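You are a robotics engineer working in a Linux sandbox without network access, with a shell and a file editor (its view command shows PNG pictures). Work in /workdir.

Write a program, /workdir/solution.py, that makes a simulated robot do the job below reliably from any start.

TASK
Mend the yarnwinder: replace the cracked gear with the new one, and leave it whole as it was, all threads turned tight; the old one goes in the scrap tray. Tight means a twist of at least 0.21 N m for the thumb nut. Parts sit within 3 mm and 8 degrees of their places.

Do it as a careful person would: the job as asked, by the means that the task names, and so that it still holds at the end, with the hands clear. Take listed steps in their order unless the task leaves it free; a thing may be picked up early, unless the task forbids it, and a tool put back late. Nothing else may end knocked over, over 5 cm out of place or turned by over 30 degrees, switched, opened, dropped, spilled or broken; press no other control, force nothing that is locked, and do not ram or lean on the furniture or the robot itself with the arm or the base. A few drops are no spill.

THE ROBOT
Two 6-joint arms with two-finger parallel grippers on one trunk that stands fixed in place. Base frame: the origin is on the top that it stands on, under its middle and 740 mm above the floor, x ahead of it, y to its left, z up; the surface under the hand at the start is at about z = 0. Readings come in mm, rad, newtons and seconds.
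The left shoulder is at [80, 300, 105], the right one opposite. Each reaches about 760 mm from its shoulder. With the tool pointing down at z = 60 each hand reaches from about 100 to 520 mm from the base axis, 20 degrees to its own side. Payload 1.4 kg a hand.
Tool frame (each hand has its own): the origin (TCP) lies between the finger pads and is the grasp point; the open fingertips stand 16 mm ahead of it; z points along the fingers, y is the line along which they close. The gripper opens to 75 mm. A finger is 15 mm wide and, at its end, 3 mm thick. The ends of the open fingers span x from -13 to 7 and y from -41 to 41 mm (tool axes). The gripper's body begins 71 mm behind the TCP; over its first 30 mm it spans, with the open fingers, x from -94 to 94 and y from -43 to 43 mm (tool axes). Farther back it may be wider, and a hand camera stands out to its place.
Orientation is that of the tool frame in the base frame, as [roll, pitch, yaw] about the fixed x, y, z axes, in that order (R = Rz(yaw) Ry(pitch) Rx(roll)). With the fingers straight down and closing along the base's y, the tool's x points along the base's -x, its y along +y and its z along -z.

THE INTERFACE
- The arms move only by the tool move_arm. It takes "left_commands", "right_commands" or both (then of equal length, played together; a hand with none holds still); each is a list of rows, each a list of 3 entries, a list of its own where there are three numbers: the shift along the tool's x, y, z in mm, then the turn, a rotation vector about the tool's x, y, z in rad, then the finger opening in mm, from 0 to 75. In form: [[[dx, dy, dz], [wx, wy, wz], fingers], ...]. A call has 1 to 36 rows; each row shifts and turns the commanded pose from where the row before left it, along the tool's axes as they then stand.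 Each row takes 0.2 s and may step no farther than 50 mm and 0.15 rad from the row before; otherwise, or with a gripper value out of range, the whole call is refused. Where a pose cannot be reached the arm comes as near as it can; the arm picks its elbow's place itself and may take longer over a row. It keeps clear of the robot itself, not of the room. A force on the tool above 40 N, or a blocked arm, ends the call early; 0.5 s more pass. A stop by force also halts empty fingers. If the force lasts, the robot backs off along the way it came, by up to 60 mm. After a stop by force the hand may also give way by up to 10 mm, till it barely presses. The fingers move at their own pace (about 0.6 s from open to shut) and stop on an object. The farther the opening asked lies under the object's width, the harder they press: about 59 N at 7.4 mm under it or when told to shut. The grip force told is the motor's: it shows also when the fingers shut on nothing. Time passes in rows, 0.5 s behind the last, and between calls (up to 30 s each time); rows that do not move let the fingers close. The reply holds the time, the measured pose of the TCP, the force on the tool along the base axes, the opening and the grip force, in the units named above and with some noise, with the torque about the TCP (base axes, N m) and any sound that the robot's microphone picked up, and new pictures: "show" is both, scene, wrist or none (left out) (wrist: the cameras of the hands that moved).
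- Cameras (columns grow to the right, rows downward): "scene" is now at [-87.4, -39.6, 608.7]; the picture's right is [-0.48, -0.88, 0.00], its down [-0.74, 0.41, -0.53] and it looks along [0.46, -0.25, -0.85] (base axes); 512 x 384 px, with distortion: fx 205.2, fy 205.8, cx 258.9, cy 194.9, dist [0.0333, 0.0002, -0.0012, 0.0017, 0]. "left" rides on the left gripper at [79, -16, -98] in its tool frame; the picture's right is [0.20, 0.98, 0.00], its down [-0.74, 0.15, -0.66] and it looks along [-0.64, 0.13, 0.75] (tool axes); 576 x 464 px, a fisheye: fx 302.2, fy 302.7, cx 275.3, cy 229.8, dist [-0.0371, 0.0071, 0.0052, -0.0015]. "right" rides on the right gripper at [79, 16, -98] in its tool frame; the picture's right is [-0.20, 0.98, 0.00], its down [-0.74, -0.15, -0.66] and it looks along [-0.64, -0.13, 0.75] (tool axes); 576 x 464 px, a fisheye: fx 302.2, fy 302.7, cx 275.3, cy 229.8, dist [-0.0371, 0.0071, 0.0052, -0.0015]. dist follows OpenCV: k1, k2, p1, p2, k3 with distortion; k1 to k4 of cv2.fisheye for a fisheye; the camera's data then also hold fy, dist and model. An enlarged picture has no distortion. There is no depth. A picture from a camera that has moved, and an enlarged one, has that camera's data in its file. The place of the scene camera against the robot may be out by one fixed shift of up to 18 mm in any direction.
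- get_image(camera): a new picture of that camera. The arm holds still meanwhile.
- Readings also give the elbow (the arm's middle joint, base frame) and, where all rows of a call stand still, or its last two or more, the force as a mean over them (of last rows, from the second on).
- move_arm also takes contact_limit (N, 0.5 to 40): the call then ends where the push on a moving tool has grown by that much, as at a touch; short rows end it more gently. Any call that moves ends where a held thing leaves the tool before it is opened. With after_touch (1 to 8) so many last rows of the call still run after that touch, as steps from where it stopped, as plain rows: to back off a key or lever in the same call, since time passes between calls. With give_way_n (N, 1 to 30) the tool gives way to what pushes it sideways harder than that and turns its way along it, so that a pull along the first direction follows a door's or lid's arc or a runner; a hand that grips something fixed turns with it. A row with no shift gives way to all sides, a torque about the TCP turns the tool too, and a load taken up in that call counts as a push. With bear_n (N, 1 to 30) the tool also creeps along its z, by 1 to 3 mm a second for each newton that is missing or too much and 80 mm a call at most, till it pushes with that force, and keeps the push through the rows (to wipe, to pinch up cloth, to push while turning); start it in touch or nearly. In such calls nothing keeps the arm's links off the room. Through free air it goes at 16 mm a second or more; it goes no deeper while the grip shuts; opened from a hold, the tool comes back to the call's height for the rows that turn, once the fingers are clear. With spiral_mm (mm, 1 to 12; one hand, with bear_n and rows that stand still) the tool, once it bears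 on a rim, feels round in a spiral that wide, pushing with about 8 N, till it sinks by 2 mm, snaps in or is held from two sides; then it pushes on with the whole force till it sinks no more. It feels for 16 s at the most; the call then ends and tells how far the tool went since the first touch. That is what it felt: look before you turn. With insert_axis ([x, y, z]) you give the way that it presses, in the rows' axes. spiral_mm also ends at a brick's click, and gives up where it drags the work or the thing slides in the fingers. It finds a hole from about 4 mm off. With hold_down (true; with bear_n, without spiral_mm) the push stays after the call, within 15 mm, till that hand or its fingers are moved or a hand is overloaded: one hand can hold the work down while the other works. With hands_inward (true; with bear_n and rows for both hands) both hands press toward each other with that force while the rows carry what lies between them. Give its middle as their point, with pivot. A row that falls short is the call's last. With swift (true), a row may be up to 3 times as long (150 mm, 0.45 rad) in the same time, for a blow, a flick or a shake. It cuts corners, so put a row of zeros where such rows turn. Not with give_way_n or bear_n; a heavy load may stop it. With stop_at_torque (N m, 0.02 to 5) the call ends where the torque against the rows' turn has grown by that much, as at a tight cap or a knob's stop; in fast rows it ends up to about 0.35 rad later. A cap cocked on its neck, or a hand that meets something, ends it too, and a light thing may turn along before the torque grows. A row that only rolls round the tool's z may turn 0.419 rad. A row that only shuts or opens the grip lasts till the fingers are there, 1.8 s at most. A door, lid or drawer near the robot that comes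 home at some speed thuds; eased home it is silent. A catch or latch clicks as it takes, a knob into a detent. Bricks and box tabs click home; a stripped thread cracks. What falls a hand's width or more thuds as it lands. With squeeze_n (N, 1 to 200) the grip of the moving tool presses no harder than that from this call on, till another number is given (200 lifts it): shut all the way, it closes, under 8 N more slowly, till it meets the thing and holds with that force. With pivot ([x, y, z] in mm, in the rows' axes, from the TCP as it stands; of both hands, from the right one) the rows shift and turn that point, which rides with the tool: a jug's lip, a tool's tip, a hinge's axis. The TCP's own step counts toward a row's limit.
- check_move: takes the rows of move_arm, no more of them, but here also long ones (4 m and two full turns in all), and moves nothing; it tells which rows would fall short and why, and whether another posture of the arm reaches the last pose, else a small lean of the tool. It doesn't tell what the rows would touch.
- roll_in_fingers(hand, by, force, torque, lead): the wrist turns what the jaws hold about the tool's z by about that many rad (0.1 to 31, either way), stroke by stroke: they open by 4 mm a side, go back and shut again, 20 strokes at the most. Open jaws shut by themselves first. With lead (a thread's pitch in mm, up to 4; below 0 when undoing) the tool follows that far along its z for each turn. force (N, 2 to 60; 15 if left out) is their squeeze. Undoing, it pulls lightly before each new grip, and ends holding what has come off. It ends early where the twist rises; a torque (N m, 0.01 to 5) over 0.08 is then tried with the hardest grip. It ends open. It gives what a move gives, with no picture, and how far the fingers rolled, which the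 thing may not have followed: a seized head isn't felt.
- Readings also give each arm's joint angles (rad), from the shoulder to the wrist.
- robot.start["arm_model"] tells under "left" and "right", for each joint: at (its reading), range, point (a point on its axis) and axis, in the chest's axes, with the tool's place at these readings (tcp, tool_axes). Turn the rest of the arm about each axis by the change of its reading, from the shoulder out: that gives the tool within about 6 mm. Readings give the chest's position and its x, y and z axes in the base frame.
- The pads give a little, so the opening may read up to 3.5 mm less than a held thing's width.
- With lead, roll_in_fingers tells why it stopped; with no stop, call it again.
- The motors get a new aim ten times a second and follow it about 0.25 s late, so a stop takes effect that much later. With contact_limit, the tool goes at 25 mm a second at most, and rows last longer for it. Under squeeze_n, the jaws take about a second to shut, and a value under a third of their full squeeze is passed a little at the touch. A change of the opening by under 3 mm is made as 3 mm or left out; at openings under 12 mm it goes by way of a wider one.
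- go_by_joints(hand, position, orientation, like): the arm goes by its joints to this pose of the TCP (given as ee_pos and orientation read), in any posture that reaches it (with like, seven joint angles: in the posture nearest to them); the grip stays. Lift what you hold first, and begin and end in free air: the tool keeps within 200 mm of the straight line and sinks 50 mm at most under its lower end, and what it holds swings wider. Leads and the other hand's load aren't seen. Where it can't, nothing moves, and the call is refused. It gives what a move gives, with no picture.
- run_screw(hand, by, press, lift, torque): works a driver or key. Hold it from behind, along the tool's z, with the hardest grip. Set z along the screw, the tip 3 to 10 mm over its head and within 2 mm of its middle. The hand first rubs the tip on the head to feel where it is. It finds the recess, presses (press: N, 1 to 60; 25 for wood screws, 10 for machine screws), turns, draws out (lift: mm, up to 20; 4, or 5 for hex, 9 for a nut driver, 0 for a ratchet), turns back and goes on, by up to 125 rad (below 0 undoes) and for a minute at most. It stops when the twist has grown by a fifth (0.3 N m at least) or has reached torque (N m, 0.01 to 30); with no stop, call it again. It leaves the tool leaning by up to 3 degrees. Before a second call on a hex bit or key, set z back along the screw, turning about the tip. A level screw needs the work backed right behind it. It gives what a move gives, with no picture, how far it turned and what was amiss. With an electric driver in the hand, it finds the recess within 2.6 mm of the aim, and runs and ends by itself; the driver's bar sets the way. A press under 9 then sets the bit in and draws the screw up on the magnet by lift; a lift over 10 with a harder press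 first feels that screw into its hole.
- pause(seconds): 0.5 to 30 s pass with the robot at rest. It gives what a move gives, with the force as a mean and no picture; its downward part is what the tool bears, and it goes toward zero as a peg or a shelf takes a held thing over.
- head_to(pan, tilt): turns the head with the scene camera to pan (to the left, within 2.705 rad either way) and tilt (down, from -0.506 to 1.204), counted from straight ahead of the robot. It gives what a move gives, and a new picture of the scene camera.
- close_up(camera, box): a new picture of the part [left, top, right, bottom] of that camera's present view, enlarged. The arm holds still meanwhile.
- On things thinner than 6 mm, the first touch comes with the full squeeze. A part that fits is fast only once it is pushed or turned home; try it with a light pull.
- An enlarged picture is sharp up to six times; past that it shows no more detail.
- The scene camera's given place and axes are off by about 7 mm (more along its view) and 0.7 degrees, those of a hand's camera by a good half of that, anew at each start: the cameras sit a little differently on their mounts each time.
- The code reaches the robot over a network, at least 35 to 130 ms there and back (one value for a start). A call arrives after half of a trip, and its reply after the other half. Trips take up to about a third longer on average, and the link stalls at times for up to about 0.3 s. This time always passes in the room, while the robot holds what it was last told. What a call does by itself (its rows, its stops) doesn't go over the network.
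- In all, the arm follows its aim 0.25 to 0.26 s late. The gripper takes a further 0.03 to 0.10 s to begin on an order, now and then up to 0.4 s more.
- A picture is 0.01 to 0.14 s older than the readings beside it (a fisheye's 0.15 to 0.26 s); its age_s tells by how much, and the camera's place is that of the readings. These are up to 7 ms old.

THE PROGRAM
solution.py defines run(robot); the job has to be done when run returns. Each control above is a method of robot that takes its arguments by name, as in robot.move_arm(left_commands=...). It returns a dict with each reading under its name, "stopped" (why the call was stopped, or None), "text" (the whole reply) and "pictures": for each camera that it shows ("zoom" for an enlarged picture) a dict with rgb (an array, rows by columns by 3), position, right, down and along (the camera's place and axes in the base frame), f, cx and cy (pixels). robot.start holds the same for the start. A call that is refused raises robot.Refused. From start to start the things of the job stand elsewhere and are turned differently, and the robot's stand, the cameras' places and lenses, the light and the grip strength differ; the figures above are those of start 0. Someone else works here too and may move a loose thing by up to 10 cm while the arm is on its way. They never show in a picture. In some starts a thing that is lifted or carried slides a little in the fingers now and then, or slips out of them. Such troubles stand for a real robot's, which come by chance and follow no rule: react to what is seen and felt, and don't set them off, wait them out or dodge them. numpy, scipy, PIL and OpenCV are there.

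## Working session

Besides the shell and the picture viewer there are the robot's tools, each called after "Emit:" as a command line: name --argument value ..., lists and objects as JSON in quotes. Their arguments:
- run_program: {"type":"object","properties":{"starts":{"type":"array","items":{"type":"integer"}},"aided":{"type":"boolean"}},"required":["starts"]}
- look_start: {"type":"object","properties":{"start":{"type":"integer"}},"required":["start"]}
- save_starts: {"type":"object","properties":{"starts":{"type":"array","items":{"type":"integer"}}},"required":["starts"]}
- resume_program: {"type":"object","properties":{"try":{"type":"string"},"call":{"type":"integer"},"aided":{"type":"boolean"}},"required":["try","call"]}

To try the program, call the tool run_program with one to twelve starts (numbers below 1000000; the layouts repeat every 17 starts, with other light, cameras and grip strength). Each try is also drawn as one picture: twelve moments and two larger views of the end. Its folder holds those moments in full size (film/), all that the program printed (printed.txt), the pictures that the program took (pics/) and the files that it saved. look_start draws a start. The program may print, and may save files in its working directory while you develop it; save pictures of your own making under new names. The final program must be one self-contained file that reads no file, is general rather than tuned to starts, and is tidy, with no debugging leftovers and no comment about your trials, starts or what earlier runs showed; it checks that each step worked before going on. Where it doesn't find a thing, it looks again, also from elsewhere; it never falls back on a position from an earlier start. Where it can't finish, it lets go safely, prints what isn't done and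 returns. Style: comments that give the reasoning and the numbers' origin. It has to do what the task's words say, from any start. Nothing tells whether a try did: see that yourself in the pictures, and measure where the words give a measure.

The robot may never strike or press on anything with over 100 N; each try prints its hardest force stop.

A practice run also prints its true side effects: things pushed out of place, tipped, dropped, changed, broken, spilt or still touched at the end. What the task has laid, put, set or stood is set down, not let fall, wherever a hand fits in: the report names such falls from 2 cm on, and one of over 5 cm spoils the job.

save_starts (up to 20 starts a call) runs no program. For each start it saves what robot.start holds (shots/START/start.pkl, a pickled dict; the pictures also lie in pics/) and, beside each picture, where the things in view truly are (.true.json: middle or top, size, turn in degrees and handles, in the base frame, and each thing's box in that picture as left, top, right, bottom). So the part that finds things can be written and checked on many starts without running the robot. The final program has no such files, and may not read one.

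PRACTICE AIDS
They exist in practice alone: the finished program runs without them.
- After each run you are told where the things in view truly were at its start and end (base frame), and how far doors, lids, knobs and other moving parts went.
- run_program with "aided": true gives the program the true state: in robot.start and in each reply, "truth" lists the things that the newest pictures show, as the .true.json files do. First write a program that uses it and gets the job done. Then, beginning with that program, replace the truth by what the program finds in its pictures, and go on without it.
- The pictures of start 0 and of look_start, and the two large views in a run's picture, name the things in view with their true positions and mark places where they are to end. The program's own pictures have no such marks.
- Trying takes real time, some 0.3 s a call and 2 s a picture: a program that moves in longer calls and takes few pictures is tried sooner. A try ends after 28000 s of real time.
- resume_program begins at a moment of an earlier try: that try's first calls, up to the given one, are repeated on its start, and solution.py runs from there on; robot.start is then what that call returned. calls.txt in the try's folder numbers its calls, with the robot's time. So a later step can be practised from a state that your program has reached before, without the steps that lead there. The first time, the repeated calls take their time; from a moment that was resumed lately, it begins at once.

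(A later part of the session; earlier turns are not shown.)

```bash
cd /workdir; cat src/a_geom.py src/b_shape.py
```

```text
from functools import cached_property

import cv2
import numpy as np
from scipy.linalg import cho_factor, cho_solve
from scipy.ndimage import gaussian_filter1d
from scipy.sparse.csgraph import dijkstra
from scipy.spatial import ConvexHull
from scipy.spatial.transform import Rotation

# Lengths are in mm, angles in rad; a pose is a 4 x 4 matrix.
DEG = np.pi / 180
UP = np.array([0.0, 0.0, 1.0])


def pose(p=(0, 0, 0), turn=(0, 0, 0)):
    """The pose at p, turned by a rotation vector."""
    T = np.eye(4)
    T[:3, :3] = cv2.Rodrigues(np.array(turn, float))[0]
    T[:3, 3] = p
    return T


def upright(x=0.0, y=0.0, z=0.0, yaw=0.0):
    return pose((x, y, z), (0, 0, yaw))


def inv(T):
    U = np.eye(4)
    U[:3, :3] = T[:3, :3].T
    U[:3, 3] = -T[:3, :3].T @ T[:3, 3]
    return U


def carry(T, points):
    return np.asarray(points, float) @ T[:3, :3].T + T[:3, 3]


def rotvec(R):
    return Rotation.from_matrix(R[:3, :3]).as_rotvec()


def nudged(T, step):
    """T shifted by step[:3] and turned about its own origin by step[3:], both in the outer frame."""
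    U = pose(T[:3, 3] + step[:3], step[3:6])
    U[:3, :3] = U[:3, :3] @ T[:3, :3]
    return U


def gap(A, B):
    """The step that nudges B into A."""
    return np.r_[A[:3, 3] - B[:3, 3], rotvec(A[:3, :3] @ B[:3, :3].T)]


def raised(T, height):
    return pose((0, 0, height)) @ T


def poses_of(steps):
    T = np.tile(np.eye(4), (len(steps), 1, 1))
    T[:, :3, :3], T[:, :3, 3] = Rotation.from_rotvec(steps[:, 3:]).as_matrix(), steps[:, :3]
    return T


def nudged_all(poses, steps):
    """As nudged, for many poses, many steps or both."""
    moves = poses_of(np.atleast_2d(steps))
    T = moves @ poses
    T[:, :3, 3] = poses[..., :3, 3] + moves[:, :3, 3]
    return T


def unit(v):
    return v / np.maximum(np.linalg.norm(v, axis=-1, keepdims=True), 1e-9)


def wrap(angle, period=2 * np.pi):
    return (angle + period / 2) % period - period / 2


def yaw_of(T):
    return np.arctan2(T[1, 0] - T[0, 1], T[0, 0] + T[1, 1])


def tilt_of(T):
    return np.arccos(np.clip(T[2, 2], -1, 1))


def level(T, z=0.0):
    """The upright pose at height z that lies under T."""
    return upright(*T[:2, 3], z, yaw_of(T))


class Picture:
    """A picture with its lens, and the camera's pose as the robot reads it."""

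    def __init__(self, data):
        self.rgb = np.asarray(data["rgb"], np.float32)
        self.size = np.array(self.rgb.shape[1::-1])
        self.f = np.array([data["f"], data.get("fy", data["f"])])
        self.centre = np.array([data["cx"], data["cy"]])
        self.model = data.get("model")
        self.dist = np.array(data.get("dist", np.zeros(5)), float)
        u, _, v = np.linalg.svd(np.array([data["right"], data["down"], data["along"]], float).T)
        self.read = pose(data["position"])
        self.read[:3, :3] = u @ v
        self.blurred = {}

    def project(self, P):
        """Pixels of points in the camera's frame."""
        k = self.dist
        if self.model == "fisheye":
            r = np.maximum(np.hypot(P[..., 0], P[..., 1]), 1e-9)
            a = np.minimum(np.arctan2(r, P[..., 2]), 1.3)
            a2 = a * a
            xy = P[..., :2] * (a * (1 + a2 * (k[0] + a2 * (k[1] + a2 * (k[2] + a2 * k[3])))) / r)[..., None]
        else:
            xy = P[..., :2] / np.maximum(P[..., 2:], 1e-3)
            if self.model:
                x, y = xy[..., 0], xy[..., 1]
                r2 = x * x + y * y
                g = 1 + r2 * (k[0] + r2 * (k[1] + r2 * k[4]))
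                xy = np.stack([x * g + 2 * k[2] * x * y + k[3] * (r2 + 2 * x * x),
                               y * g + k[2] * (r2 + 2 * y * y) + 2 * k[3] * x * y], -1)
        return xy * self.f + self.centre

    def rays(self, pixels):
        """Unit rays in the camera's frame."""
        xy = ((np.asarray(pixels, float) - self.centre) / self.f).reshape(-1, 1, 2)
        if self.model == "fisheye":
            xy = cv2.fisheye.undistortPoints(xy, np.eye(3), self.dist)
        elif self.model:
            xy = cv2.undistortPoints(xy, np.eye(3), self.dist)
        return unit(np.c_[xy.reshape(-1, 2), np.ones(len(xy))])

    def shows(self, P, margin=4):
        """Which points lie in the picture; a fisheye's is black beyond 62 degrees."""
        px = self.project(P)
        inside = ((px > margin) & (px < self.size - 1 - margin)).all(-1)
        return inside & (unit(P)[..., 2] > np.cos(60 * DEG))

    def box_round(self, P, margin, least, most):
        """A square in the picture round these points, from least to most pixels out from its middle."""
        px = np.clip(self.project(P), 0, self.size)
        half = np.clip(np.ptp(px, axis=0).max() / 2 + margin, least, most)
        middle = np.clip((px.min(0) + px.max(0)) / 2, half, self.size - half)
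        return [*(middle - half), *(middle + half)]

    def at(self, pixels, image=None):
        pixels = np.asarray(pixels, np.float32)
        flat = pixels.reshape(len(pixels), -1, 2)
        out = cv2.remap(self.rgb if image is None else image, flat, None, cv2.INTER_LINEAR,
                        borderMode=cv2.BORDER_REPLICATE)
        return out.reshape(pixels.shape[:-1] + (-1,))

    def slopes(self, blur):
        """Slopes of the blurred log colour, along the rows and down the columns."""
        if blur not in self.blurred:
            image = cv2.GaussianBlur(np.log(self.rgb + DARK), (0, 0), blur)
            self.blurred[blur] = np.gradient(image, axis=1), np.gradient(image, axis=0)
        return self.blurred[blur]


# ---------------------------------------------------------------- shapes

# Typical RGB of each material. Only their ratios are used, so light and colour cast drop out.
COLOURS = {
    "table": (160, 156, 140), "beech": (172, 138, 76), "walnut": (105, 68, 44), "steel": (135, 128, 115),
    "brass": (150, 105, 22), "red": (135, 36, 30), "knob": (170, 135, 78), "green": (66, 130, 70),
    "blue": (38, 72, 112), "black": (52, 50, 46), "ochre": (135, 108, 36), "orange": (180, 72, 18),
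    "slate": (76, 79, 76), "finger": (48, 46, 42),
}
MATERIALS = list(COLOURS)
# Log colour as two hue axes and brightness; shading changes brightness, so that counts less.
HUE_AXES = np.array([[0.707, -0.707, 0], [0.408, 0.408, -0.816], [0.2, 0.2, 0.2]])
DARK = 12.0  # added before the logarithm, to keep the grain of dark pixels down
TONES = np.log(np.array([COLOURS[m] for m in MATERIALS]) + DARK) @ HUE_AXES.T


def turned(profile, x=0.0, y=0.0, sides=32, phase=0.0):
    """Corners of a convex lathe shape with the profile [(radius, z), ...]."""
    a = phase + np.arange(sides) * 2 * np.pi / sides
    return np.vstack([np.c_[x + r * np.cos(a), y + r * np.sin(a), np.full(sides, z)] for r, z in profile])


def block(x0, x1, y0, y1, z0, z1, bevel=0.0):
    """Corners of a box with bevelled edges."""
    out = []
    for sx, sy, sz in np.ndindex(2, 2, 2):
        corner = np.array([(x0, x1)[sx], (y0, y1)[sy], (z0, z1)[sz]], float)
        inward = bevel * (1 - 2 * np.array([sx, sy, sz]))
        out += [corner + inward * keep for keep in 1 - np.eye(3)]
    return np.array(out)


def teeth(count, sections, phase=0.0):
    """One convex piece a tooth, from its corners (radius, half width, z)."""
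    one = [(r, side * w, z) for r, w, z in sections for side in (1, -1)]
    return [carry(upright(yaw=phase + 2 * np.pi * i / count), one) for i in range(count)]


def skin(corners, spacing):
    """Points all over a convex piece, about `spacing` apart."""
    hull = ConvexHull(corners)
    points = [hull.points[hull.vertices]]
    for a, b, c in hull.points[hull.simplices]:
        n = int(2 * np.ptp([a, b, c], axis=0).max() / spacing) + 1
        i, j = np.triu_indices(n + 1)
        points.append(a + np.outer(i, b - a) / n + np.outer(n - j, c - a) / n)
    points = np.vstack(points)
    return points[np.unique(np.round(points / spacing), axis=0, return_index=True)[1]]


def solid(corners):
    """The upright cylinder or the box round a piece: middle, half sizes and rounding of the corners."""
    middle, half = (corners.max(0) + corners.min(0)) / 2, np.ptp(corners, axis=0) / 2
    radius = np.hypot(*(corners - middle)[:, :2].T).max()
    if radius < 1.16 * half[:2].min():
        return middle, np.array([0, 0, half[2]]), radius
    return middle, half, 0.0


class Shape:
    """A rigid thing made of convex pieces, with sample points along its edges.

    pieces: [(corners, material, trust)]; trust weighs the piece's edges, 0 lets it only hide things.
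    bores: [(x, y, z, radius)], rims of holes that open upward; they show as a change of shade.
    bulk: coarser pieces to keep clear of, where the true ones are many.
    """

    def __init__(self, pieces, bores=(), bulk=None, spacing=2.0):
        self.bulk = bulk or [piece[0] for piece in pieces]
        self.solids = [solid(corners) for corners in self.bulk]
        self.planes, self.material, balls, rows = [], [], [], []
        for corners, material, trust in pieces:
            hull = ConvexHull(corners)
            self.planes.append(np.unique(hull.equations.round(5), axis=0))
            self.material.append(MATERIALS.index(material))
            middle = (corners.max(0) + corners.min(0)) / 2
            balls.append(np.r_[middle, np.linalg.norm(corners - middle, axis=1).max()])
            if trust:
                rows += self._edge_rows(hull, spacing, trust)
        for x, y, z, radius in bores:
            for a in np.linspace(0, 2 * np.pi, int(2 * np.pi * radius / spacing) + 6, endpoint=False):
                c, s = np.cos(a), np.sin(a)
                rows.append([x + radius * c, y + radius * s, z, -s, c, 0, *UP, *UP, 1, 1])
        self.balls = np.array(balls)
        rows = np.array(rows).reshape(-1, 14)
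        self.point, self.tangent, self.face_a, self.face_b = np.split(rows[:, :12], 4, axis=1)
        self.sharp, self.trust = rows[:, 12] > 0, rows[:, 13]
        self.corners = np.vstack([piece[0] for piece in pieces])

    @staticmethod
    def _edge_rows(hull, spacing, trust):
        rows, normal = [], hull.equations[:, :3]
        for i, (corners, neighbours) in enumerate(zip(hull.simplices, hull.neighbors)):
            for k, j in enumerate(neighbours):
                bend = normal[i] @ normal[j]
                if j < i or bend > 0.99999:
                    continue
                a, b = hull.points[np.delete(corners, k)]
                length = np.linalg.norm(b - a)
                n = max(1, round(length / spacing))
                weight = trust * min(1.0, length / n / spacing)
                rows += [[*(a + (b - a) * (m + 0.5) / n), *((b - a) / length), *normal[i], *normal[j],
                          bend < 0.8, weight] for m in range(n)]
        return rows

    @cached_property
    def skin(self):
        return np.vstack([skin(corners, 8.0) for corners in self.bulk])

    @cached_property
    def footprint(self):
        """Points of the shape's shadow from above, 3 mm over its foot."""
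        points = np.c_[self.skin[:, :2], np.full(len(self.skin), 3)]
        return points[np.unique(np.round(points / 18), axis=0, return_index=True)[1]]

    def distance(self, points):
        """Signed distance of points (..., 3) from the bulk."""
        nearest = np.full(points.shape[:-1], np.inf)
        for middle, half, rounding in self.solids:
            x, y, z = np.moveaxis(np.abs(points - middle) - half, -1, 0)
            side = np.hypot(np.maximum(x, 0), np.maximum(y, 0)) + np.minimum(np.maximum(x, y), 0) - rounding
            distance = np.hypot(np.maximum(side, 0), np.maximum(z, 0)) + np.minimum(np.maximum(side, z), 0)
            nearest = np.minimum(nearest, distance)
        return nearest

    def cast(self, origin, rays):
        """Distance to the first piece along each ray (inf for none), and its material."""
        depth, material = np.full(len(rays), np.inf), np.zeros(len(rays), int)
        to = self.balls[:, :3] - origin
        near = (to * to).sum(1) - (rays @ to.T) ** 2 < self.balls[:, 3] ** 2
        for k in np.flatnonzero(near.any(0)):
            i, planes = np.flatnonzero(near[:, k]), self.planes[k]
            slope = rays[i] @ planes[:, :3].T
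            t = -(planes[:, :3] @ origin + planes[:, 3]) / np.where(slope == 0, 1e-12, slope)
            enter, leave = np.where(slope < 0, t, -np.inf).max(1), np.where(slope < 0, np.inf, t).min(1)
            hit = (enter < leave) & (enter > 0) & (enter < depth[i])
            depth[i[hit]], material[i[hit]] = enter[hit], self.material[k]
        return depth, material


def cast(things, rays):
    """Casts rays from the camera at things, a list of (shape, pose in the camera's frame).

    Gives depth, material and the index of the thing hit; whatever is not modelled counts as table.
    """
    depth, material, owner = np.full(len(rays), np.inf), np.zeros(len(rays), int), np.full(len(rays), -1)
    for k, (shape, T) in enumerate(things):
        d, m = shape.cast(inv(T)[:3, 3], rays @ T[:3, :3])
        closer = d < depth
        depth[closer], material[closer], owner[closer] = d[closer], m[closer], k
    return depth, material, owner


class Outline:
    """The edges that a picture should show of things[k], with the change of colour across each."""

    def __init__(self, picture, things, k, creases=True, most=700):
        shape, T = things[k]
        self.picture = picture
        sight = shape.point - inv(T)[:3, 3]
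        a, b = (sight * shape.face_a).sum(1) < 0, (sight * shape.face_b).sum(1) < 0
        i = np.flatnonzero((a != b) | (a & b & shape.sharp & creases))
        i = i[picture.shows(carry(T, shape.point[i]))]
        thinning = max(1.0, len(i) / most)
        i = i[np.arange(0, len(i) - 0.5, thinning).astype(int)]
        P, tangent = carry(T, shape.point[i]), shape.tangent[i] @ T[:3, :3].T
        across = np.cross(unit(P), tangent)
        foreshortening = np.linalg.norm(across, axis=1)
        across = unit(across)
        # Rays 0.8 mm to either side of an edge tell what meets there.
        depth, material, _ = cast(things, unit(np.vstack([P, P - 0.8 * across, P + 0.8 * across])))
        depth, material = depth.reshape(3, -1) - np.linalg.norm(P, axis=1), material.reshape(3, -1)
        change = TONES[material[2]] - TONES[material[1]]
        coloured = np.linalg.norm(change, axis=1) > 0.15
        seen = (depth[0] > -0.7) & (depth[1:].min(0) > -8) & (foreshortening > 0.3) & (coloured | creases)
        self.point, self.across = shape.point[i][seen], across[seen] @ T[:3, :3]
        self.change, self.coloured = unit(change[seen]), coloured[seen]
        self.weight = (thinning * shape.trust[i] * foreshortening * np.where(coloured, 1.0, 0.3))[seen]

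    def pixels(self, T):
        """Each edge point's pixel, its unit normal there, and the pixels per mm across it."""
        px = self.picture.project(carry(T, self.point))
        step = self.picture.project(carry(T, self.point + 0.1 * self.across)) - px
        return px, unit(step), np.linalg.norm(step, axis=1) * 10

    def response(self, slope):
        """How well slopes of log colour (edge, ..., 3) agree with the expected edges."""
        slope = slope @ HUE_AXES.T
        shape = (-1,) + (1,) * (slope.ndim - 2)
        along = (slope * self.change.reshape(shape + (3,))).sum(-1)
        return np.where(self.coloured.reshape(shape), along, np.abs(slope[..., 2]))

    def shift(self, T, U):
        """How many pixels each edge moves across itself when the thing goes from T to U."""
        px, normal, _ = self.pixels(T)
        return ((self.picture.project(carry(U, self.point)) - px) * normal).sum(1)

    def agreement(self, poses, blur, T):
        """For many poses of the thing near T at once: the summed edge strength under the outline."""
        normal = self.pixels(T)[1]
        P = np.einsum("kij,nj->nki", poses[:, :3, :3], self.point) + poses[:, :3, 3]
        px = self.picture.project(P)
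        du, dv = (self.picture.at(px, image) for image in self.picture.slopes(blur))
        r = self.response(du * normal[:, None, :1] + dv * normal[:, None, 1:])
        return self.weight @ (np.tanh(r * blur / 0.12) * self.picture.shows(P))

    def match(self, T, reach):
        """Searches reach pixels to both sides of each edge; keeps where the best edge lies."""
        px, normal, self.scale = self.pixels(T)
        s = np.arange(-int(reach) - 3, int(reach) + 4)
        line = px[:, None] + s[:, None] * normal[:, None]
        side = normal[:, None, ::-1] * (1, -1)
        profile = sum(self.picture.at(line + k * side) for k in (-1, 0, 1)) / 3
        slope = gaussian_filter1d(profile, 0.9, axis=1, order=1, mode="nearest")
        r = self.response(slope / (gaussian_filter1d(profile, 4, axis=1, mode="nearest") + DARK))
        peak = (r[:, 1:-1] >= r[:, :-2]) & (r[:, 1:-1] > r[:, 2:]) & (np.abs(s[1:-1]) <= reach + 0.5)
        j = 1 + (peak * np.maximum(r[:, 1:-1], 0) * np.exp(-0.5 * (s[1:-1] / (0.7 * reach)) ** 2)).argmax(1)
        n = np.arange(len(j))
        low, top, high = r[n, j - 1], r[n, j], r[n, j + 1]
        self.found = peak[n, j - 1] & (top > np.where(self.coloured, 0.025, 0.012))
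        shift = s[j] + np.clip(0.5 * (low - high) / np.minimum(low - 2 * top + high, -1e-9), -1, 1)
        self.normal, self.target = normal, px + shift[:, None] * normal

    def misfit(self, T):
        """Distance in pixels from each edge point to the edge that match found for it."""
        return ((self.picture.project(carry(T, self.point)) - self.target) * self.normal).sum(1)
```

```bash
cd /workdir; cat src/c_fit.py src/d_parts.py src/e_arm.py
```

```text
# ---------------------------------------------------------------- fitting shapes to pictures

BLURS = (1.3, 2.0, 3.0, 4.5, 7.0)


def spread(shift, turn):
    """Covariance of a pose from its standard deviations (mm and degrees; one number or three)."""
    return np.diag(np.r_[np.ones(3) * shift, np.ones(3) * turn * DEG] ** 2 + np.r_[[1e-6] * 3, [1e-10] * 3])


class Fit:
    """Moves a rigid group of things until its outline lies on the edges in pictures from one viewpoint.

    group and others are lists of (shape, pose in the camera's frame). The unknown is a step about the
    frame `about` (in the camera's frame too) whose prior has the covariance `doubt`.
    """

    def __init__(self, pictures, group, others, about, doubt, creases=False):
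        self.pictures, self.group, self.others = pictures, group, others
        self.about, self.doubt, self.creases = about, doubt, creases
        self.step = np.zeros(6)
        self.information, self.pull = np.zeros((6, 6)), np.zeros(6)
        self.quality, self.length = 0.0, 0.0

    def motion(self, step=None):
        step = self.step if step is None else step
        return self.about @ pose(step[:3], step[3:]) @ inv(self.about)

    def outlines(self, picture, most):
        things = [(shape, self.motion() @ T) for shape, T in self.group] + self.others
        lines = [(Outline(picture, things, k, self.creases, most), T) for k, (_, T) in enumerate(self.group)]
        return [(line, T) for line, T in lines if len(line.point) > 1]

    def search(self, count=500):
        """Draws steps from the prior, then ever nearer to the best ones, and tries them on ever sharper edges."""
        rng = np.random.default_rng(0)
        root = np.linalg.cholesky(self.doubt)
        steps, width = 1.2 * rng.standard_normal((2 * count, 6)) @ root.T, 1.0
        steps[0] = 0
        while True:
            lines = self.outlines(self.pictures[0], 120 // len(self.group) + 40)
            if not lines:
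                return self
            weight = sum(line.weight.sum() for line, _ in lines)
            # How far, in pixels, this round's steps scatter the edges.
            scatter = width * np.sqrt(sum(line.weight @ line.shift(self.motion() @ T, self.motion(self.step + d) @ T) ** 2
                                          for line, T in lines for d in root.T) / weight)
            blur = BLURS[min(np.searchsorted(BLURS, scatter / 4), len(BLURS) - 1)]
            motions = self.about @ poses_of(steps) @ inv(self.about)
            score = sum(line.agreement(motions @ T, blur, self.motion() @ T) for line, T in lines) / weight
            best = steps[np.argsort(0.003 * (np.linalg.solve(root, steps.T) ** 2).sum(0) - score)[:count // 25]]
            self.step = best[0]
            if scatter < 2.5:
                return self
            width *= 0.45
            steps = np.vstack([best, np.repeat(best, 25, 0) + width * rng.standard_normal((25 * len(best), 6)) @ root.T])

    def refine(self, reaches=(7, 5, 4, 3, 3)):
        """Robust least squares; reaches are the search ranges in pixels of the first picture."""
        prior = np.linalg.inv(self.doubt)
        for reach in reaches:
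            lines = []
            for picture in self.pictures:
                wide = reach * max(1.0, picture.f[0] / self.pictures[0].f[0]) ** 0.75
                for line, T in self.outlines(picture, 500):
                    line.match(self.motion() @ T, wide)
                    lines.append((line, T, wide))
            if not lines:
                self.quality = self.length = 0.0
                return self
            scale = np.concatenate([line.scale for line, _, _ in lines])
            weight = np.concatenate([line.weight for line, _, _ in lines])
            found = np.concatenate([line.found for line, _, _ in lines])
            outlier = np.concatenate([np.full(len(line.scale), wide / 2.5) for line, _, wide in lines])
            # An edge is good to 0.4 px and the model to 0.2 mm; errors are alike over some five points.
            variance = 5 * (0.4 ** 2 + (0.2 * scale) ** 2)

            def misfit(step):
                motion = self.motion(step)
                return np.concatenate([line.misfit(motion @ T) for line, T, _ in lines])

            for _ in range(3):
                r = misfit(self.step)
                J = np.array([(misfit(self.step + d) - r) / d.sum() for d in np.diag([1e-2] * 3 + [1e-4] * 3)])
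                w = weight * found / variance / (1 + (r / outlier) ** 2) ** 2
                self.information = (J * w) @ J.T
                self.pull = self.information @ self.step - J @ (w * r)
                self.step = np.linalg.solve(self.information + prior, self.pull)
            good = weight * found * (np.abs(misfit(self.step)) < np.maximum(1.2, 0.7 * scale))
            self.length, self.quality = good.sum(), good.sum() / weight.sum()
        return self

    def surprise(self):
        """The step's size in standard deviations of the prior."""
        return np.sqrt(self.step @ np.linalg.solve(self.doubt, self.step))


# ---------------------------------------------------------------- the winder and the hand

def finger(side):
    """One finger in the tool frame, shut; sections (z, near x, far x, inner y, near and far outer y)."""
    sections = [(15.2, 6.6, -5, 0, 2.7, 2), (-10.3, 6.3, -27.4, 0.5, 7.4, 4), (-54.4, 6.6, -48, 4, 25.5, 10)]
    a, b, c = ([(near, side * inner, z), (far, side * inner, z), (near, side * thick, z), (far, side * thin, z)]
               for z, near, far, inner, thick, thin in sections)
    return Shape([(np.array(a + b), "finger", 1), (np.array(b + c), "finger", 0.5)], spacing=1.0)


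FINGERS = {1: finger(1), -1: finger(-1)}
PALM = Shape([(block(-70, 14, -45, 45, -90, -48), "finger", 0)])
# The body as the task gives it, the slab that carries the fingers, the camera, and the wrist on its roll axis.
BODY = np.vstack([skin(block(-94, 94, -43, 43, -101, -71), 14), skin(block(-85, 10, -43, 43, -71, -55), 10),
                  skin(block(60, 105, -40, 40, -135, -90), 20), skin(turned([(45, -100), (45, -230)], -44, 0, 12), 25)])


def hand_skin(opening):
    return np.vstack([BODY] + [FINGERS[s].skin + (0, s * opening / 2, 0) for s in (1, -1)])


def wheel(material, count, root, z, phase=0.0):
    """A gear wheel of module 3, 10 mm thick from z up. Its teeth are pointed at both ends."""
    full, end = [(-0.5, 2.2), (3.4, 1.9), (6.2, 0.75)], [(-0.5, 1.2), (3.4, 0.8), (6.1, 0.15)]
    sections = [(root + r, w, z + h) for outline, heights in ((full, (1.4, 8.6)), (end, (0, 10)))
                for r, w in outline for h in heights]
    return [(piece, material, 1) for piece in [turned([(root, z), (root, z + 10)], sides=48)] + teeth(count, sections, phase)]


def shaft(material, radius, z):
    """A round hub from z up, and on it the hexagon of 16 mm that drives the crank or the cone."""
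    return [(turned([(radius, z), (radius, 48.7), (radius - 1.2, 50)]), material, 1),
            (turned([(9.24, 50), (9.24, 62), (7.5, 64)], sides=6, phase=30 * DEG), material, 0.5)]


def big_gear(material):
    return Shape(wheel(material, 24, 32.3, 0) + shaft(material, 12, 10),
                 bulk=[turned([(38.5, 0), (38.5, 10)]), turned([(12, 10), (12, 50)]), turned([(9.3, 50), (9.3, 64)])])


# Each part stands on its foot at z = 0. In the winder's frame the bar runs along y and the crank points along -x.
STUD_Y, GEAR_Y, PINION_Y = 125.0, 52.0, -45.4
PLATE = block(-52, 52, -150, 150, -0.4, 18, 1.75)
PINS = ([turned([(9, 18), (9, 56)], 0, y) for y in (STUD_Y, -STUD_Y)]
        + [turned([(3.9, foot), (3.9, top - 1.6), (2.9, top)], 0, y, 16)
           for y, foot, top in ((STUD_Y, 56, 86), (-STUD_Y, 56, 86), (GEAR_Y, 18, 94), (0, 18, 67.3))])
YARN_GUIDE = [turned([(1.5, 18), (1.5, 105)], 45, -86.7, 8),
              carry(pose((45, -86.7, 116), (0, 90 * DEG, 0)), turned([(11, -1.5), (11, 1.5)], sides=12))]
BASE = Shape([(PLATE, "beech", 1)]
             + [(turned([(3.8, 18), (3.8, 18.6), (2.3, 19.8)], x, y, 16), "steel", 1) for x in (38, -38) for y in (135, -135)]
             + [(turned([(9.1, 18), (9.1, 18.5)], 0, y), "brass", 0) for y in (GEAR_Y, 0)]
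             + [(piece, "steel", 0.3) for piece in PINS] + [(piece, "steel", 0) for piece in YARN_GUIDE],
             bulk=[PLATE] + PINS + YARN_GUIDE)
BAR = Shape([(block(-21, 21, -143, 143, 0, 11, 0.4), "walnut", 1)],
            [(0, y, 11, r) for y, r in ((STUD_Y, 4.7), (GEAR_Y, 12.8), (0, 4.7), (PINION_Y, 11), (-STUD_Y, 4.7))])
FLUTE = [(r - bevel, w, z) for r, w in ((14.8, 0.4), (13.5, 2.7)) for bevel, z in ((0.6, 5), (0, 5.6), (0, 14.4), (0.6, 15))]
NUT = Shape([(piece, "brass", 1) for piece in teeth(16, FLUTE)]
            + [(turned([(13.5, 5), (13.5, 15)]), "brass", 0), (turned([(9, 0), (9, 5)]), "brass", 0)],
            bulk=[turned([(9, 0), (9, 5)]), turned([(14.8, 5), (14.8, 15)])], spacing=1.2)
CONE = Shape([(turned([(40, 0), (40, 3.4)], sides=48), "green", 1), (turned([(20.5, 3.4), (14.5, 82.3), (12.5, 84.3)]), "green", 1)])
CAP = Shape([(turned([(10.9, 0), (10.9, 11.8), (8.4, 14.6)]), "black", 1)], spacing=1.2)
CRANK = Shape([(turned([(15, 0), (15, 14)]), "red", 1), (block(-47.6, 0, -7.6, 7.6, 0, 7, 0.6), "red", 1),
               (turned([(7.9, 7), (7.9, 37.5), (5, 42.4)], -40.3, 0, 24), "knob", 1)])
OLD_GEAR, NEW_GEAR = big_gear("ochre"), big_gear("orange")
DOUBLE = Shape(wheel("blue", 20, 26.2, 12) + [(turned([(9.8, 22), (9.8, 35)]), "blue", 1), (turned([(15, 0), (15, 12)]), "blue", 0)],
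               bulk=[turned([(17.4, 0), (17.4, 12)]), turned([(32.4, 12), (32.4, 22)]), turned([(9.8, 22), (9.8, 35)])])
PINION = Shape(wheel("black", 10, 11, 12, 18 * DEG) + shaft("black", 10.1, 0),
               bulk=[turned([(17.3, 12), (17.3, 22)]), turned([(10.1, 0), (10.1, 64)])])
TRAY = Shape([(np.vstack([turned([(7, 0), (7, 28)], x, y, 16) for x in (-58, 58) for y in (-68, 68)]), "slate", 1)],
             bulk=[block(-65, 65, -75, 75, 0, 4)] + [block(x - 2, x + 2, -75, 75, 0, 28) for x in (-63, 63)]
             + [block(-65, 65, y - 2, y + 2, 0, 28) for y in (-73, 73)])
LEAFLET = Shape([(block(0, 3, -210, 210, 0, 298), "table", 1)])
LEAN = pose(turn=(0, 27.5 * DEG, 0))
STAND = Shape([(turned([(55, 0), (55, 600)], 10, 0, 12), "finger", 0)]
              + [(block(28, 100, y - 103, y + 103, 0, 8), "finger", 0) for y in (300, -300)]
              + [(turned([(55, 0), (55, 170)], 65, y, 12), "finger", 0) for y in (300, -300)])


# ---------------------------------------------------------------- one arm

class Chain:
    """An arm's kinematics from robot.start["arm_model"], for many postures at once."""

    def __init__(self, start, side):
        model = start["arm_model"][side]
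        chest = pose(start["chest position"])
        chest[:3, :3] = np.array(start["chest axes"]).T
        self.real = np.flatnonzero(np.linalg.norm(model["axis"], axis=1) > 0.5)
        self.zero, self.range = np.array(model["at"])[self.real], np.array(model["range"])[self.real]
        self.point = carry(chest, np.array(model["point"])[self.real])
        self.axis = unit(np.array(model["axis"])[self.real] @ chest[:3, :3].T)
        self.tool = pose(model["tcp"])
        self.tool[:3, :3] = Rotation.from_matrix(np.array(model["tool_axes"]).T).as_matrix()
        self.tool = chest @ self.tool

    def forward(self, q):
        """Tool poses, their Jacobians, and the pose of each link relative to the start."""
        T = np.tile(np.eye(4), (len(q), 1, 1))
        links, axes, points = [], [], []
        for i, (axis, point) in enumerate(zip(self.axis, self.point)):
            axes.append(T[:, :3, :3] @ axis)
            points.append(T[:, :3, :3] @ point + T[:, :3, 3])
            K, angle = np.cross(np.eye(3), axis), (q[:, i] - self.zero[i])[:, None, None]
            joint = np.tile(np.eye(4), (len(q), 1, 1))
            joint[:, :3, :3] += np.sin(angle) * K + (1 - np.cos(angle)) * (K @ K)
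            joint[:, :3, 3] = point - joint[:, :3, :3] @ point
            T = T @ joint
            links.append(T)
        T = T @ self.tool
        axes, points = np.stack(axes, 1), np.stack(points, 1)
        J = np.concatenate([np.cross(axes, T[:, None, :3, 3] - points), axes], 2)
        return T, J.transpose(0, 2, 1), links

    def solve(self, goals):
        """Joint angles for tool poses, and how far (rad) each posture is from its nearest joint limit."""
        goals = np.asarray(goals).reshape(-1, 4, 4)
        q = np.tile(self.zero, (len(goals), 1))
        wrist = goals[:, :3] @ inv(self.tool) @ np.r_[self.point[5], 1] - self.point[0]
        swing = np.arctan2(wrist[:, 1], wrist[:, 0])
        q[:, 0] = swing * self.axis[0, 2]
        q[:, 5] = wrap(np.arctan2(-goals[:, 0, 1], goals[:, 1, 1]) - swing) * np.sign(self.axis[5, 2])
        lever = np.array([1, 1, 1, 200, 200, 200.0])
        for _ in range(14):
            T, J, _ = self.forward(q)
            turn = Rotation.from_matrix(goals[:, :3, :3] @ T[:, :3, :3].transpose(0, 2, 1)).as_rotvec()
            error, J = np.c_[goals[:, :3, 3] - T[:, :3, 3], turn] * lever, J * lever[:, None]
            if np.abs(error).max() < 0.05:
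                break
            Jt = J.transpose(0, 2, 1)
            step = np.linalg.solve(Jt @ J + 50 * np.eye(6), Jt @ error[..., None])[..., 0]
            q += step / np.maximum(1, np.abs(step).max(1, keepdims=True) / 0.5)
        room = np.minimum(q - self.range[:, 0], self.range[:, 1] - q)
        # The arm is stretched straight at an elbow reading of 0.25 or so, and is of no use near there.
        room[:, 2] -= 0.4
        return q, np.where(np.abs(error).max(1) < 0.5, room.min(1), -1.0)


class Drift:
    """Learns where the tool truly is, against its reading, from sightings of the winder.

    The error is a Gaussian process over the joint angles: fixed errors of the arm's foot, links and
    joint zeros, a part that bends smoothly with the posture, and play, which fades as the arm travels.
    """

    def __init__(self, chain):
        self.chain = chain
        self.seen, self.errors, self.noise, self.gram = [], [], [], np.zeros((0, 0))

    def _describe(self, q, travel):
        (T,), (J,), links = self.chain.forward(q[None])

        def rigid(link, point, shift, turn):
            R, arm = link[:3, :3], T[:3, 3] - carry(link, point)
            columns = np.block([[R, np.cross(R.T, arm).T], [np.zeros((3, 3)), R]])
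            return columns * np.r_[np.ones(3) * shift, np.ones(3) * turn * DEG]

        # The foot's share includes the error of the winder's place as the scene camera gave it.
        fixed = [rigid(np.eye(4), self.chain.point[0], (14, 14, 3), (0.7, 0.7, 1.0)), J * 2 * DEG]
        fixed += [rigid(link[0], point, 1.0, 0.3) for link, point in zip(links, self.chain.point)]
        return q, travel, np.hstack(fixed), J * DEG

    @staticmethod
    def _kernel(many, one):
        q, travel, fixed, J = (np.array(column) for column in zip(*many))
        apart = (q - one[0]) ** 2
        bend = 1.5 ** 2 * np.exp(-0.5 * apart / 1.2 ** 2) + 0.5 ** 2 * np.exp(-0.5 * apart.sum(1, keepdims=True) / 0.8 ** 2)
        fade = np.exp(-np.abs(travel - one[1]) / 80)[:, None]
        K = fixed @ one[2].T + (J * (bend + 0.08 ** 2 * fade)[:, None]) @ one[3].T
        return (K + fade[..., None] * spread(0.2, 0.05)).reshape(-1, 6)

    def add(self, q, travel, error, noise):
        one = self._describe(q, travel)
        self.seen.append(one)
        self.errors.append(error)
        column = self._kernel(self.seen, one)
        column[-6:] += noise
        self.gram = np.block([[self.gram, column[:-6]], [column.T]])
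        self.factor = cho_factor(self.gram)
        self.weights = cho_solve(self.factor, np.concatenate(self.errors))

    def error(self, q, travel):
        if not self.seen:
            return np.zeros(6)
        return self._kernel(self.seen, self._describe(q, travel)).T @ self.weights

    def doubt(self, q, travel):
        one = self._describe(q, travel)
        own = self._kernel([one], one)
        if not self.seen:
            return own
        k = self._kernel(self.seen, one)
        return own - k.T @ cho_solve(self.factor, k)


def eased(rows):
    """Shares of a way that would take so many rows at full speed, starting and ending gently."""
    count = max(1, int(np.ceil(rows)) + 2 * (rows > 0.5))
    speed = np.minimum(1, np.minimum(np.arange(count) + 0.7, count - 0.5 - np.arange(count)) / 2)
    return np.cumsum(speed) / speed.sum()


class Arm:
    """Moves one hand in true coordinates. The robot does not tell its commanded pose, so that is tracked."""

    def __init__(self, robot, side):
        self.robot, self.side = robot, side
        self.chain = Chain(robot.start, side)
        self.drift = Drift(self.chain)
        self.travel, self.read = 0.0, None
        self.take(robot.start)
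        self.command, self.opening = self.read.copy(), 75.0
        self.parked = False
        self.held, self.hold = None, None  # the part in the fingers, and its pose in the tool frame
        self.mount = inv(self.read) @ Picture(robot.start["pictures"][side]).read

    def take(self, reply):
        """Keeps the readings of a reply."""
        self.reply = reply
        read = pose(reply[self.side + "_ee_pos"])
        read[:3, :3] = Rotation.from_euler("xyz", reply[self.side + "_orientation"]).as_matrix()
        if self.read is not None:
            self.travel += self.length(read, self.read)
        self.read = read
        self.q = np.array(reply[self.side + "_joint angles"])[self.chain.real]
        self.width = reply[self.side + "_width"]
        self.force = np.array(reply.get(self.side + "_mean force", reply[self.side + "_ft_force"]))
        self.moment = np.array(reply[self.side + "_moment"])

    @staticmethod
    def length(A, B):
        """A distance between poses that counts a turn at a lever of 100 mm."""
        return np.linalg.norm(gap(A, B) * [1, 1, 1, 100, 100, 100])

    def bearing(self, point):
        """The direction of a point from the arm's foot."""
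        return np.arctan2(*(point - self.chain.point[0])[1::-1])

    @property
    def tool(self):
        """Where the tool truly is."""
        return nudged(self.read, self.drift.error(self.q, self.travel))

    def reading_for(self, T):
        """What the arm would read with its tool truly at T."""
        read, travel = T, self.travel + self.length(T, self.tool)
        for _ in range(2):
            read = nudged(T, -self.drift.error(self.chain.solve(read)[0][0], travel))
        return read

    def send(self, commands, rest=2, **options):
        """Plays commanded poses (or a new opening) one a row, then still rows. False if the arm was stopped."""
        rows = []
        for T in list(commands) + [None] * rest:
            step = np.eye(4)
            if np.ndim(T):
                step, self.command = inv(self.command) @ T, pose(T[:3, 3], rotvec(T))
            elif T is not None:
                self.opening = T
            rows.append([step[:3, 3].tolist(), rotvec(step).tolist(), float(self.opening)])
        for i in range(0, len(rows), 36):
            self.take(self.robot.move_arm(**{self.side + "_commands": rows[i:i + 36]}, **options))
            if self.reply["stopped"] or "out of reach" in self.reply["text"]:
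                self.command = self.read.copy()
                return False
        return True

    def glide(self, commands, pace=30.0, **options):
        """Runs to each commanded pose at `pace` mm a row, easing in and out so that no corner is cut."""
        rows = []
        for start, end in zip([self.command] + commands, commands):
            step = gap(end, start)
            # A row may turn by 0.15 rad; 0.11 leaves room for the easing.
            rows += [nudged(start, step * share)
                     for share in eased(max(np.linalg.norm(step[:3]) / pace, np.linalg.norm(step[3:]) / 0.11))]
        return self.send(rows, **options)

    def go(self, poses, pace=30.0, **options):
        """Moves the tool through true poses in free air."""
        done = self.glide([self.reading_for(T) for T in poses], pace, **options)
        # What is left between command and reading is friction, which changes, and sag, which stays.
        self.command = nudged(self.command, 0.6 * gap(self.read, self.command))
        return done

    def offset(self, step):
        """The command for a true step from here; what friction or a touch holds back stays as it is."""
        goal = self.reading_for(nudged(self.tool, np.r_[step, np.zeros(6 - len(step))]))
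        return nudged(self.command, gap(goal, self.reading_for(self.tool)))

    def shift(self, step, pace=10.0, **options):
        return self.glide([self.offset(step)], pace, **options)

    def settle(self, T, within=0.6, tries=4):
        """Corrects the command until the tool lies at T; friction leaves it 1 to 2 mm off at first."""
        for _ in range(tries):
            error = gap(T, self.tool)
            if np.linalg.norm(error * [1, 1, 0.4, 0, 0, 0]) < within and np.linalg.norm(error[3:]) < 0.8 * DEG:
                return
            if not self.shift(error * [0.8, 0.8, 0.8, 0.5, 0.5, 0.5], rest=1):
                return

    def bear(self, force, commands=(), rest=2, **options):
        """Presses straight down with a force while the commands play."""
        self.send(commands, rest, bear_n=force, insert_axis=(-self.tool[2, :3]).tolist(), **options)
        self.command = self.read.copy()

    def grip(self, opening, **options):
        return self.send([opening], rest=2, **options)

    def picture(self, box=None):
        return snap(self.robot, self.side, box)

    def limbs(self):
        """The whole arm, rather too thick, as (shape, pose): this is what it may hide from the head's camera."""
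        links, tool = self.chain.forward(self.q[None])[2], self.tool
        joints = [carry(link[0], point) + (tool - self.read)[:3, 3] for link, point in zip(links, self.chain.point)]
        ends = [joints[0] * (1, 1, 0), *joints[1:5], carry(tool, (-44, 0, -90))]
        ball = turned([(30, -52), (60, 0), (30, 52)], sides=8)
        pieces = [np.vstack([a + ball, b + ball]) for a, b in zip(ends, ends[1:])]
        pieces += [carry(tool, block(-75, 15, -55, 55, -100, 18)), carry(tool, block(0, 110, -40, 40, -135, -80))]
        return Shape([(piece, "finger", 0) for piece in pieces]), np.eye(4)

    def hand_shapes(self):
        """The fingers and the palm in the hand camera's frame."""
        T = inv(self.mount)
        return [(FINGERS[s], T @ pose((0, s * self.width / 2, 0))) for s in (1, -1)] + [(PALM, T)]


def snap(robot, camera, box=None):
    if box is None:
        return Picture(robot.get_image(camera=camera)["pictures"][camera])
    return Picture(robot.close_up(camera=camera, box=[int(v) for v in box])["pictures"]["zoom"])


def hand_pose(point, yaw, pitch=0.0):
    """The tool pose with the middle of the fingertips at point, leaning its fingers forward by pitch."""
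    return upright(*point, yaw) @ pose(turn=(0, np.pi - pitch, 0)) @ pose((-1, 0, -15.2))
```

```bash
cd /workdir; cat src/f_find.py src/f_plan.py
```

```text
# ---------------------------------------------------------------- finding things whose place is not known

# The part of the table that the arms can work on.
TABLE = np.array([(x, y, 0) for x in range(-30, 700, 7) for y in range(-700, 701, 7)], float)
# The leaflet's print in squares of 15 mm: "#" is inked, "." is bare.
PRINT = [
    ".############ ..............",
    ".              .............",
    ". ..... .... # ....## ....# ",
    "..# ........................",
    ".#####   .#......#.. ####...",
    ".. ########  .. ## . #####. ",
    "..... . #####..############ ",
    ". ....  .. ##  . # ##     # ",
    ". .... #.... # ....## ....# ",
    ". ##.... .................. ",
    ". #### .###  ... #.....  ...",
    ".##### .#####..###... ## ...",
    "... ## ... ## .#####  #### .",
    "  .... ......    ######     ",
    "......#..## .#..............",
    "....#....##### ...#########.",
    ". ### ..########..#########.",
    ". ####.... ##### .#########.",
    "... ## ..... ###..         .",
    "............................",]


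def standing(points, yaws=(0.0,)):
    """Upright poses at all these points, in all these directions."""
    poses = np.repeat([upright(yaw=yaw) for yaw in yaws], len(points), 0)
    poses[:, :3, 3] = np.tile(points, (len(yaws), 1))
    return poses


def thinned(points, spacing):
    return points[((points - TABLE[0]) % spacing == 0).all(1)]


def peaks(poses, score, count, apart=25.0):
    """The best few poses that are not all alike."""
    chosen = []
    for k in np.argsort(-score)[:400]:
        if len(chosen) < count and all(Arm.length(poses[k], poses[j]) > apart for j in chosen):
            chosen.append(k)
    return chosen


def top_view(group):
    """Points on a group of (shape, pose) as seen from above, their materials, and a ring round it on the table."""
    corners = np.vstack([carry(T, shape.corners) for shape, T in group])
    low, high = corners.min(0), corners.max(0)
    step = np.sqrt(np.prod((high - low)[:2] + 24) / 220)
    x, y = np.meshgrid(*(np.arange(a - 12, b + 12 + step, step) for a, b in zip(low[:2], high[:2])))
    flat = np.c_[x.ravel(), y.ravel(), np.zeros(x.size)]
    rays = unit(flat - 5000 * UP)
    depth, material, _ = cast([(shape, raised(T, -5000)) for shape, T in group], rays)
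    hit = np.isfinite(depth)
    beside = np.linalg.norm(flat[:, None] - flat[hit], axis=2).min(1)
    return 5000 * UP + rays[hit] * depth[hit, None], material[hit], flat[(beside > 6) & (beside < 8 + 1.5 * step)]


class Eye:
    """What a camera shows now. camera is its true pose; known lists (shape, pose) of what may hide things."""

    def __init__(self, robot, name, picture, camera, known):
        self.robot, self.name, self.picture, self.camera = robot, name, picture, camera
        # A hand's camera is less sure of where the table lies than the head's.
        self.doubt = spread((8, 8, 1), (0.7, 0.7, 6)) if name == "scene" else spread((8, 8, 4), (1.5, 1.5, 6))
        self.known = self.in_view(known)
        pixels = np.moveaxis(np.mgrid[2:picture.size[0]:4, 2:picture.size[1]:4], 0, -1)
        rays = picture.rays(pixels.reshape(-1, 2))
        self.depth = cast(self.known, rays)[0].reshape(pixels.shape[:2])
        # Colours are taken against the bare table's.
        down = rays @ camera[:3, :3].T
        ground = camera[:3, 3] - down * camera[2, 3] / np.minimum(down[:, 2:], -1e-3)
        bare = ((ground > TABLE.min(0) - UP) & (ground < TABLE.max(0) + UP)).all(1) & np.isinf(self.depth).ravel()
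        self.tone = np.log(picture.rgb + DARK) @ HUE_AXES.T
        tones = self.tone[pixels[..., 1], pixels[..., 0]].reshape(-1, 3)[bare & picture.shows(rays) | ~bare.any()]
        self.tone -= np.median(tones[tones[:, 2] >= np.percentile(tones[:, 2], 30)], axis=0)

    def in_view(self, group):
        return [(shape, inv(self.camera) @ T) for shape, T in group]

    def likeness(self, material):
        """For each pixel, from 0 to 1. The cameras show colours 0.65 to 1.15 times as deep as COLOURS."""
        *hue, brightness = TONES[material] - TONES[0]
        depth = np.clip(self.tone[..., :2] @ hue / max(np.dot(hue, hue), 1e-6), 0.65, 1.15)
        off = np.linalg.norm(self.tone[..., :2] - depth[..., None] * hue, axis=2)
        return np.exp(-0.5 * (off / (0.06 + 0.06 * np.hypot(*hue))) ** 2 - 0.5 * ((self.tone[..., 2] - brightness) / 0.16) ** 2)

    def sample(self, image, poses, points):
        """For each pose: an image's values at points that go with the pose; hidden ones count nothing."""
        values = []
        for T in np.array_split(inv(self.camera) @ poses, 1 + len(poses) // 4000):
            P = points @ T[:, :3, :3].transpose(0, 2, 1) + T[:, None, :3, 3]
            px = np.clip(self.picture.project(P), -1, 1e4).round().astype(int)
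            u, v = np.moveaxis(np.clip(px, 0, self.picture.size - 1), -1, 0)
            seen = (px[..., 0] == u) & (px[..., 1] == v) & (P[..., 2] > 0)
            values.append(image[v, u] * (seen & (self.depth[u // 4, v // 4] > np.linalg.norm(P, axis=2) - 15)))
        return np.concatenate(values)

    def colour_match(self, group, poses):
        """For each pose of the group: how far its colours show there, and not round it."""
        points, material, ring = top_view(group)
        kinds, counts = np.unique(material, return_counts=True)
        maps = [self.likeness(kind) for kind in kinds]
        inside = [self.sample(image, poses, points[material == kind]).mean(1) for kind, image in zip(kinds, maps)]
        # The thing hides its ring at table height on the far side, and at its own height on the near side.
        outside = np.minimum(*(self.sample(maps[counts.argmax()], poses, ring + z * UP) for z in (0, np.median(points[:, 2]))))
        return np.sqrt(counts) @ inside / np.sqrt(counts).sum() - 0.6 * outside.mean(1)

    def fit(self, group, T, doubt, hiding=()):
        """Fits the group near pose T. Gives the share of its outline that was found, and its pose."""
        group, hiding = ([(shape, T @ U) for shape, U in things] for things in (group, hiding))
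        corners = np.vstack([carry(U, shape.corners) for shape, U in self.in_view(group)])
        pictures = [self.picture, snap(self.robot, self.name, self.picture.box_round(corners, 15, 45, 180))]
        fit = Fit(pictures, self.in_view(group), self.known + self.in_view(hiding), inv(self.camera) @ T, doubt)
        fit.search().refine()
        # Half of the outline has to be in plain view.
        bare = Fit(pictures[:1], fit.group, [], fit.about, doubt)
        shown, whole = (sum(line.weight.sum() for line, _ in f.outlines(self.picture, 200)) for f in (fit, bare))
        return fit.quality * (fit.length > 15 and shown > 0.5 * whole), T @ pose(fit.step[:3], fit.step[3:])

    def find_winder(self, group, hiding):
        """The green cone tells where it stands; the plate and the crank tell which way."""
        cone = next(T for shape, T in group if shape is CONE)
        poses = standing(TABLE + cone[2, 3] * UP)
        places = poses[peaks(poses, self.colour_match([(CONE, np.eye(4))], poses), 3, 60)]
        poses = standing(places[:, :3, 3], np.arange(0, 360, 4) * DEG) @ inv(cone)
        for T in poses[peaks(poses, self.colour_match(group, poses), 3, 60)]:
            quality, T = self.fit(group, T, spread(14, (1, 1, 4)), hiding)
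            if quality > 0.65:
                return T

    def find_leaflet(self):
        """The sheet is as pale as the table, so it is told by its print, which is darkest in blue light."""
        blue = cv2.GaussianBlur(np.log(self.picture.rgb[..., 2] + DARK), (0, 0), 0.7)
        ink = cv2.GaussianBlur(np.minimum(1, 2 * cv2.morphologyEx(blue, cv2.MORPH_BLACKHAT, np.ones((15, 15)))), (0, 0), 1.2)
        marks = np.array([list(row) for row in PRINT])
        dark, bare = (carry(LEAN, [(0, 202.5 - 15 * j, 292.5 - 15 * i) for i, j in np.argwhere(marks == m)]) for m in "#.")

        def best(poses, thinning, count):
            score = self.sample(ink, poses, dark[::thinning]).mean(1) - self.sample(ink, poses, bare[::2 * thinning - 1]).mean(1)
            return [(score[k], poses[k]) for k in peaks(poses, score, count)]

        coarse = standing(thinned(TABLE[TABLE[:, 0] > 150], 14), np.arange(-60, 61, 6) * DEG)
        fine = standing([(x, y, 0) for x in range(-18, 19, 3) for y in range(-18, 19, 3)], np.arange(-8, 9) * DEG)
        score, T = max((best(T @ fine, 1, 1)[0] for _, T in best(coarse, 3, 4)), key=lambda pair: pair[0])
        return T @ LEAN if score > 0.33 else None

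    def find(self, shape, rests, points, hiding):
        """The pose of a thing that lies at one of these points, in one of its rests (pose at the origin, yaws)."""
        found = []
        for rest, yaws in rests:
            poses = standing(points, yaws)
            score = self.colour_match([(shape, rest)], poses)
            found += [(score[k], poses[k], rest) for k in peaks(poses, score, 2, 40) if score[k] > 0.25]
        for score, T, rest in sorted(found, key=lambda f: -f[0])[:3]:
            quality, T = self.fit([(shape, rest)], T, self.doubt, [(other, inv(T) @ U) for other, U in hiding])
            if quality > 0.6 and tilt_of(T) < 6 * DEG:
                return level(T) @ rest


# ---------------------------------------------------------------- keeping clear

AMPLE = 30.0  # more room than this makes no difference
YAWS = np.arange(-180, 180, 10) * DEG


class Trouble(Exception):
    """A step went wrong; the text says how."""


class Thing:
    def __init__(self, name, shape, T):
        self.name, self.shape, self.pose = name, shape, T


def clearance(poses, points, things):
    """For each tool pose: the least distance from points that ride with the tool to the things."""
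    P = points @ poses[:, :3, :3].transpose(0, 2, 1) + poses[:, None, :3, 3]
    room = np.full(len(poses), AMPLE)
    x, y, z = np.moveaxis(P, -1, 0)
    for thing in things:
        corners = carry(thing.pose, thing.shape.corners)
        low, high = corners.min(0) - AMPLE, corners.max(0) + AMPLE
        near = np.nonzero((z < high[2]) & (x > low[0]) & (x < high[0]) & (y > low[1]) & (y < high[1]))
        np.minimum.at(room, near[0], thing.shape.distance(carry(inv(thing.pose), P[near])))
    return room


def lowest(poses, points):
    return (poses[:, 2, :3] @ points.T).min(1) + poses[:, 2, 3]


def route(arm, goal, things, points, steady):
    """Corner poses of a clear way to the goal: the shortest of a lazily checked road map, with a fine for
    tight places. With steady, the tool only turns about the vertical on the way."""
    start, rng = arm.tool, np.random.default_rng(0)
    ends = np.array([start, goal])
    errors = [gap(start, arm.read), gap(goal, arm.reading_for(goal))]

    def judge(poses):
        """Room to the things and the table, and the joints' room (rad)."""
        apart = np.linalg.norm(poses[:, None, :3, 3] - ends[:, :3, 3], axis=2) + 1e-6
        joints = arm.chain.solve(nudged_all(poses, -(apart[:, ::-1] / apart.sum(1, keepdims=True)) @ errors))[1]
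        return np.minimum(clearance(poses, points, things), lowest(poses, points)), joints

    climb = goal[2, 3] - start[2, 3]
    nodes = [raised(T, max(0, up) + height) for T, up in zip(ends, (climb, -climb)) for height in (1, 10, 25, 50, 90)]
    nodes += [raised(T, 20) for T in ends]
    for k in range(90):
        T, share = ends[k % 2], rng.random() ** 2 * (1 if k % 2 == 0 else -1) % 1
        p = start[:3, 3] + share * (goal - start)[:3, 3] + rng.normal(0, 15 + k, 3) * (1, 1, 0)
        p[2] = rng.uniform(ends[:, 2, 3].min(), 230)
        swing = wrap(arm.bearing(p) - arm.bearing(T[:3, 3])) + rng.normal(0, 0.005 * k)
        lean = pose(turn=(0, 0 if steady else -rng.uniform(0, 30) * DEG, 0))
        nodes.append(upright(*p, swing) @ pose(-T[:3, 3]) @ T @ lean)
    room, joints = judge(np.array(nodes))
    nodes = np.concatenate([ends, np.array(nodes)[(room > 10) & (joints > 0.05)]])
    room, joints = judge(ends)
    least_room, least_joints = min(6, room.min() - 1.5), min(0.02, joints.min() - 0.01)

    flat = np.c_[nodes[:, :3, 3], 70 * nodes[:, :3, :3].reshape(-1, 9)]
    length = np.linalg.norm(flat[:, None] - flat, axis=2)
    cost, checked = 1.4 * length + 60, np.zeros(length.shape, bool)
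    for attempt in range(120):
        # Toward the end, only ways that are known to be clear are left.
        total, before = dijkstra(np.where(checked | (attempt < 119), cost, np.inf), indices=1, return_predecessors=True)
        if np.isinf(total[0]):
            break
        path = [0]
        while path[-1] != 1:
            path.append(before[path[-1]])
        fresh = [(a, b) for a, b in zip(path, path[1:]) if not checked[a, b]]
        if not fresh:
            return list(nodes[path[1:]])
        for a, b in fresh:
            shares = np.linspace(0, 1, int(length[a, b] / 8) + 2)
            room, joints = judge(nudged_all(nodes[a], np.outer(shares, gap(nodes[b], nodes[a]))))
            fine = 12 * (np.maximum(0, 1 - room / 22) ** 2).mean()
            clear = room.min() > least_room and joints.min() > least_joints
            cost[a, b] = cost[b, a] = length[a, b] * (1 + fine) + 60 if clear else np.inf
            checked[a, b] = checked[b, a] = True
    raise Trouble("there is no clear way for the %s hand" % arm.side)
```

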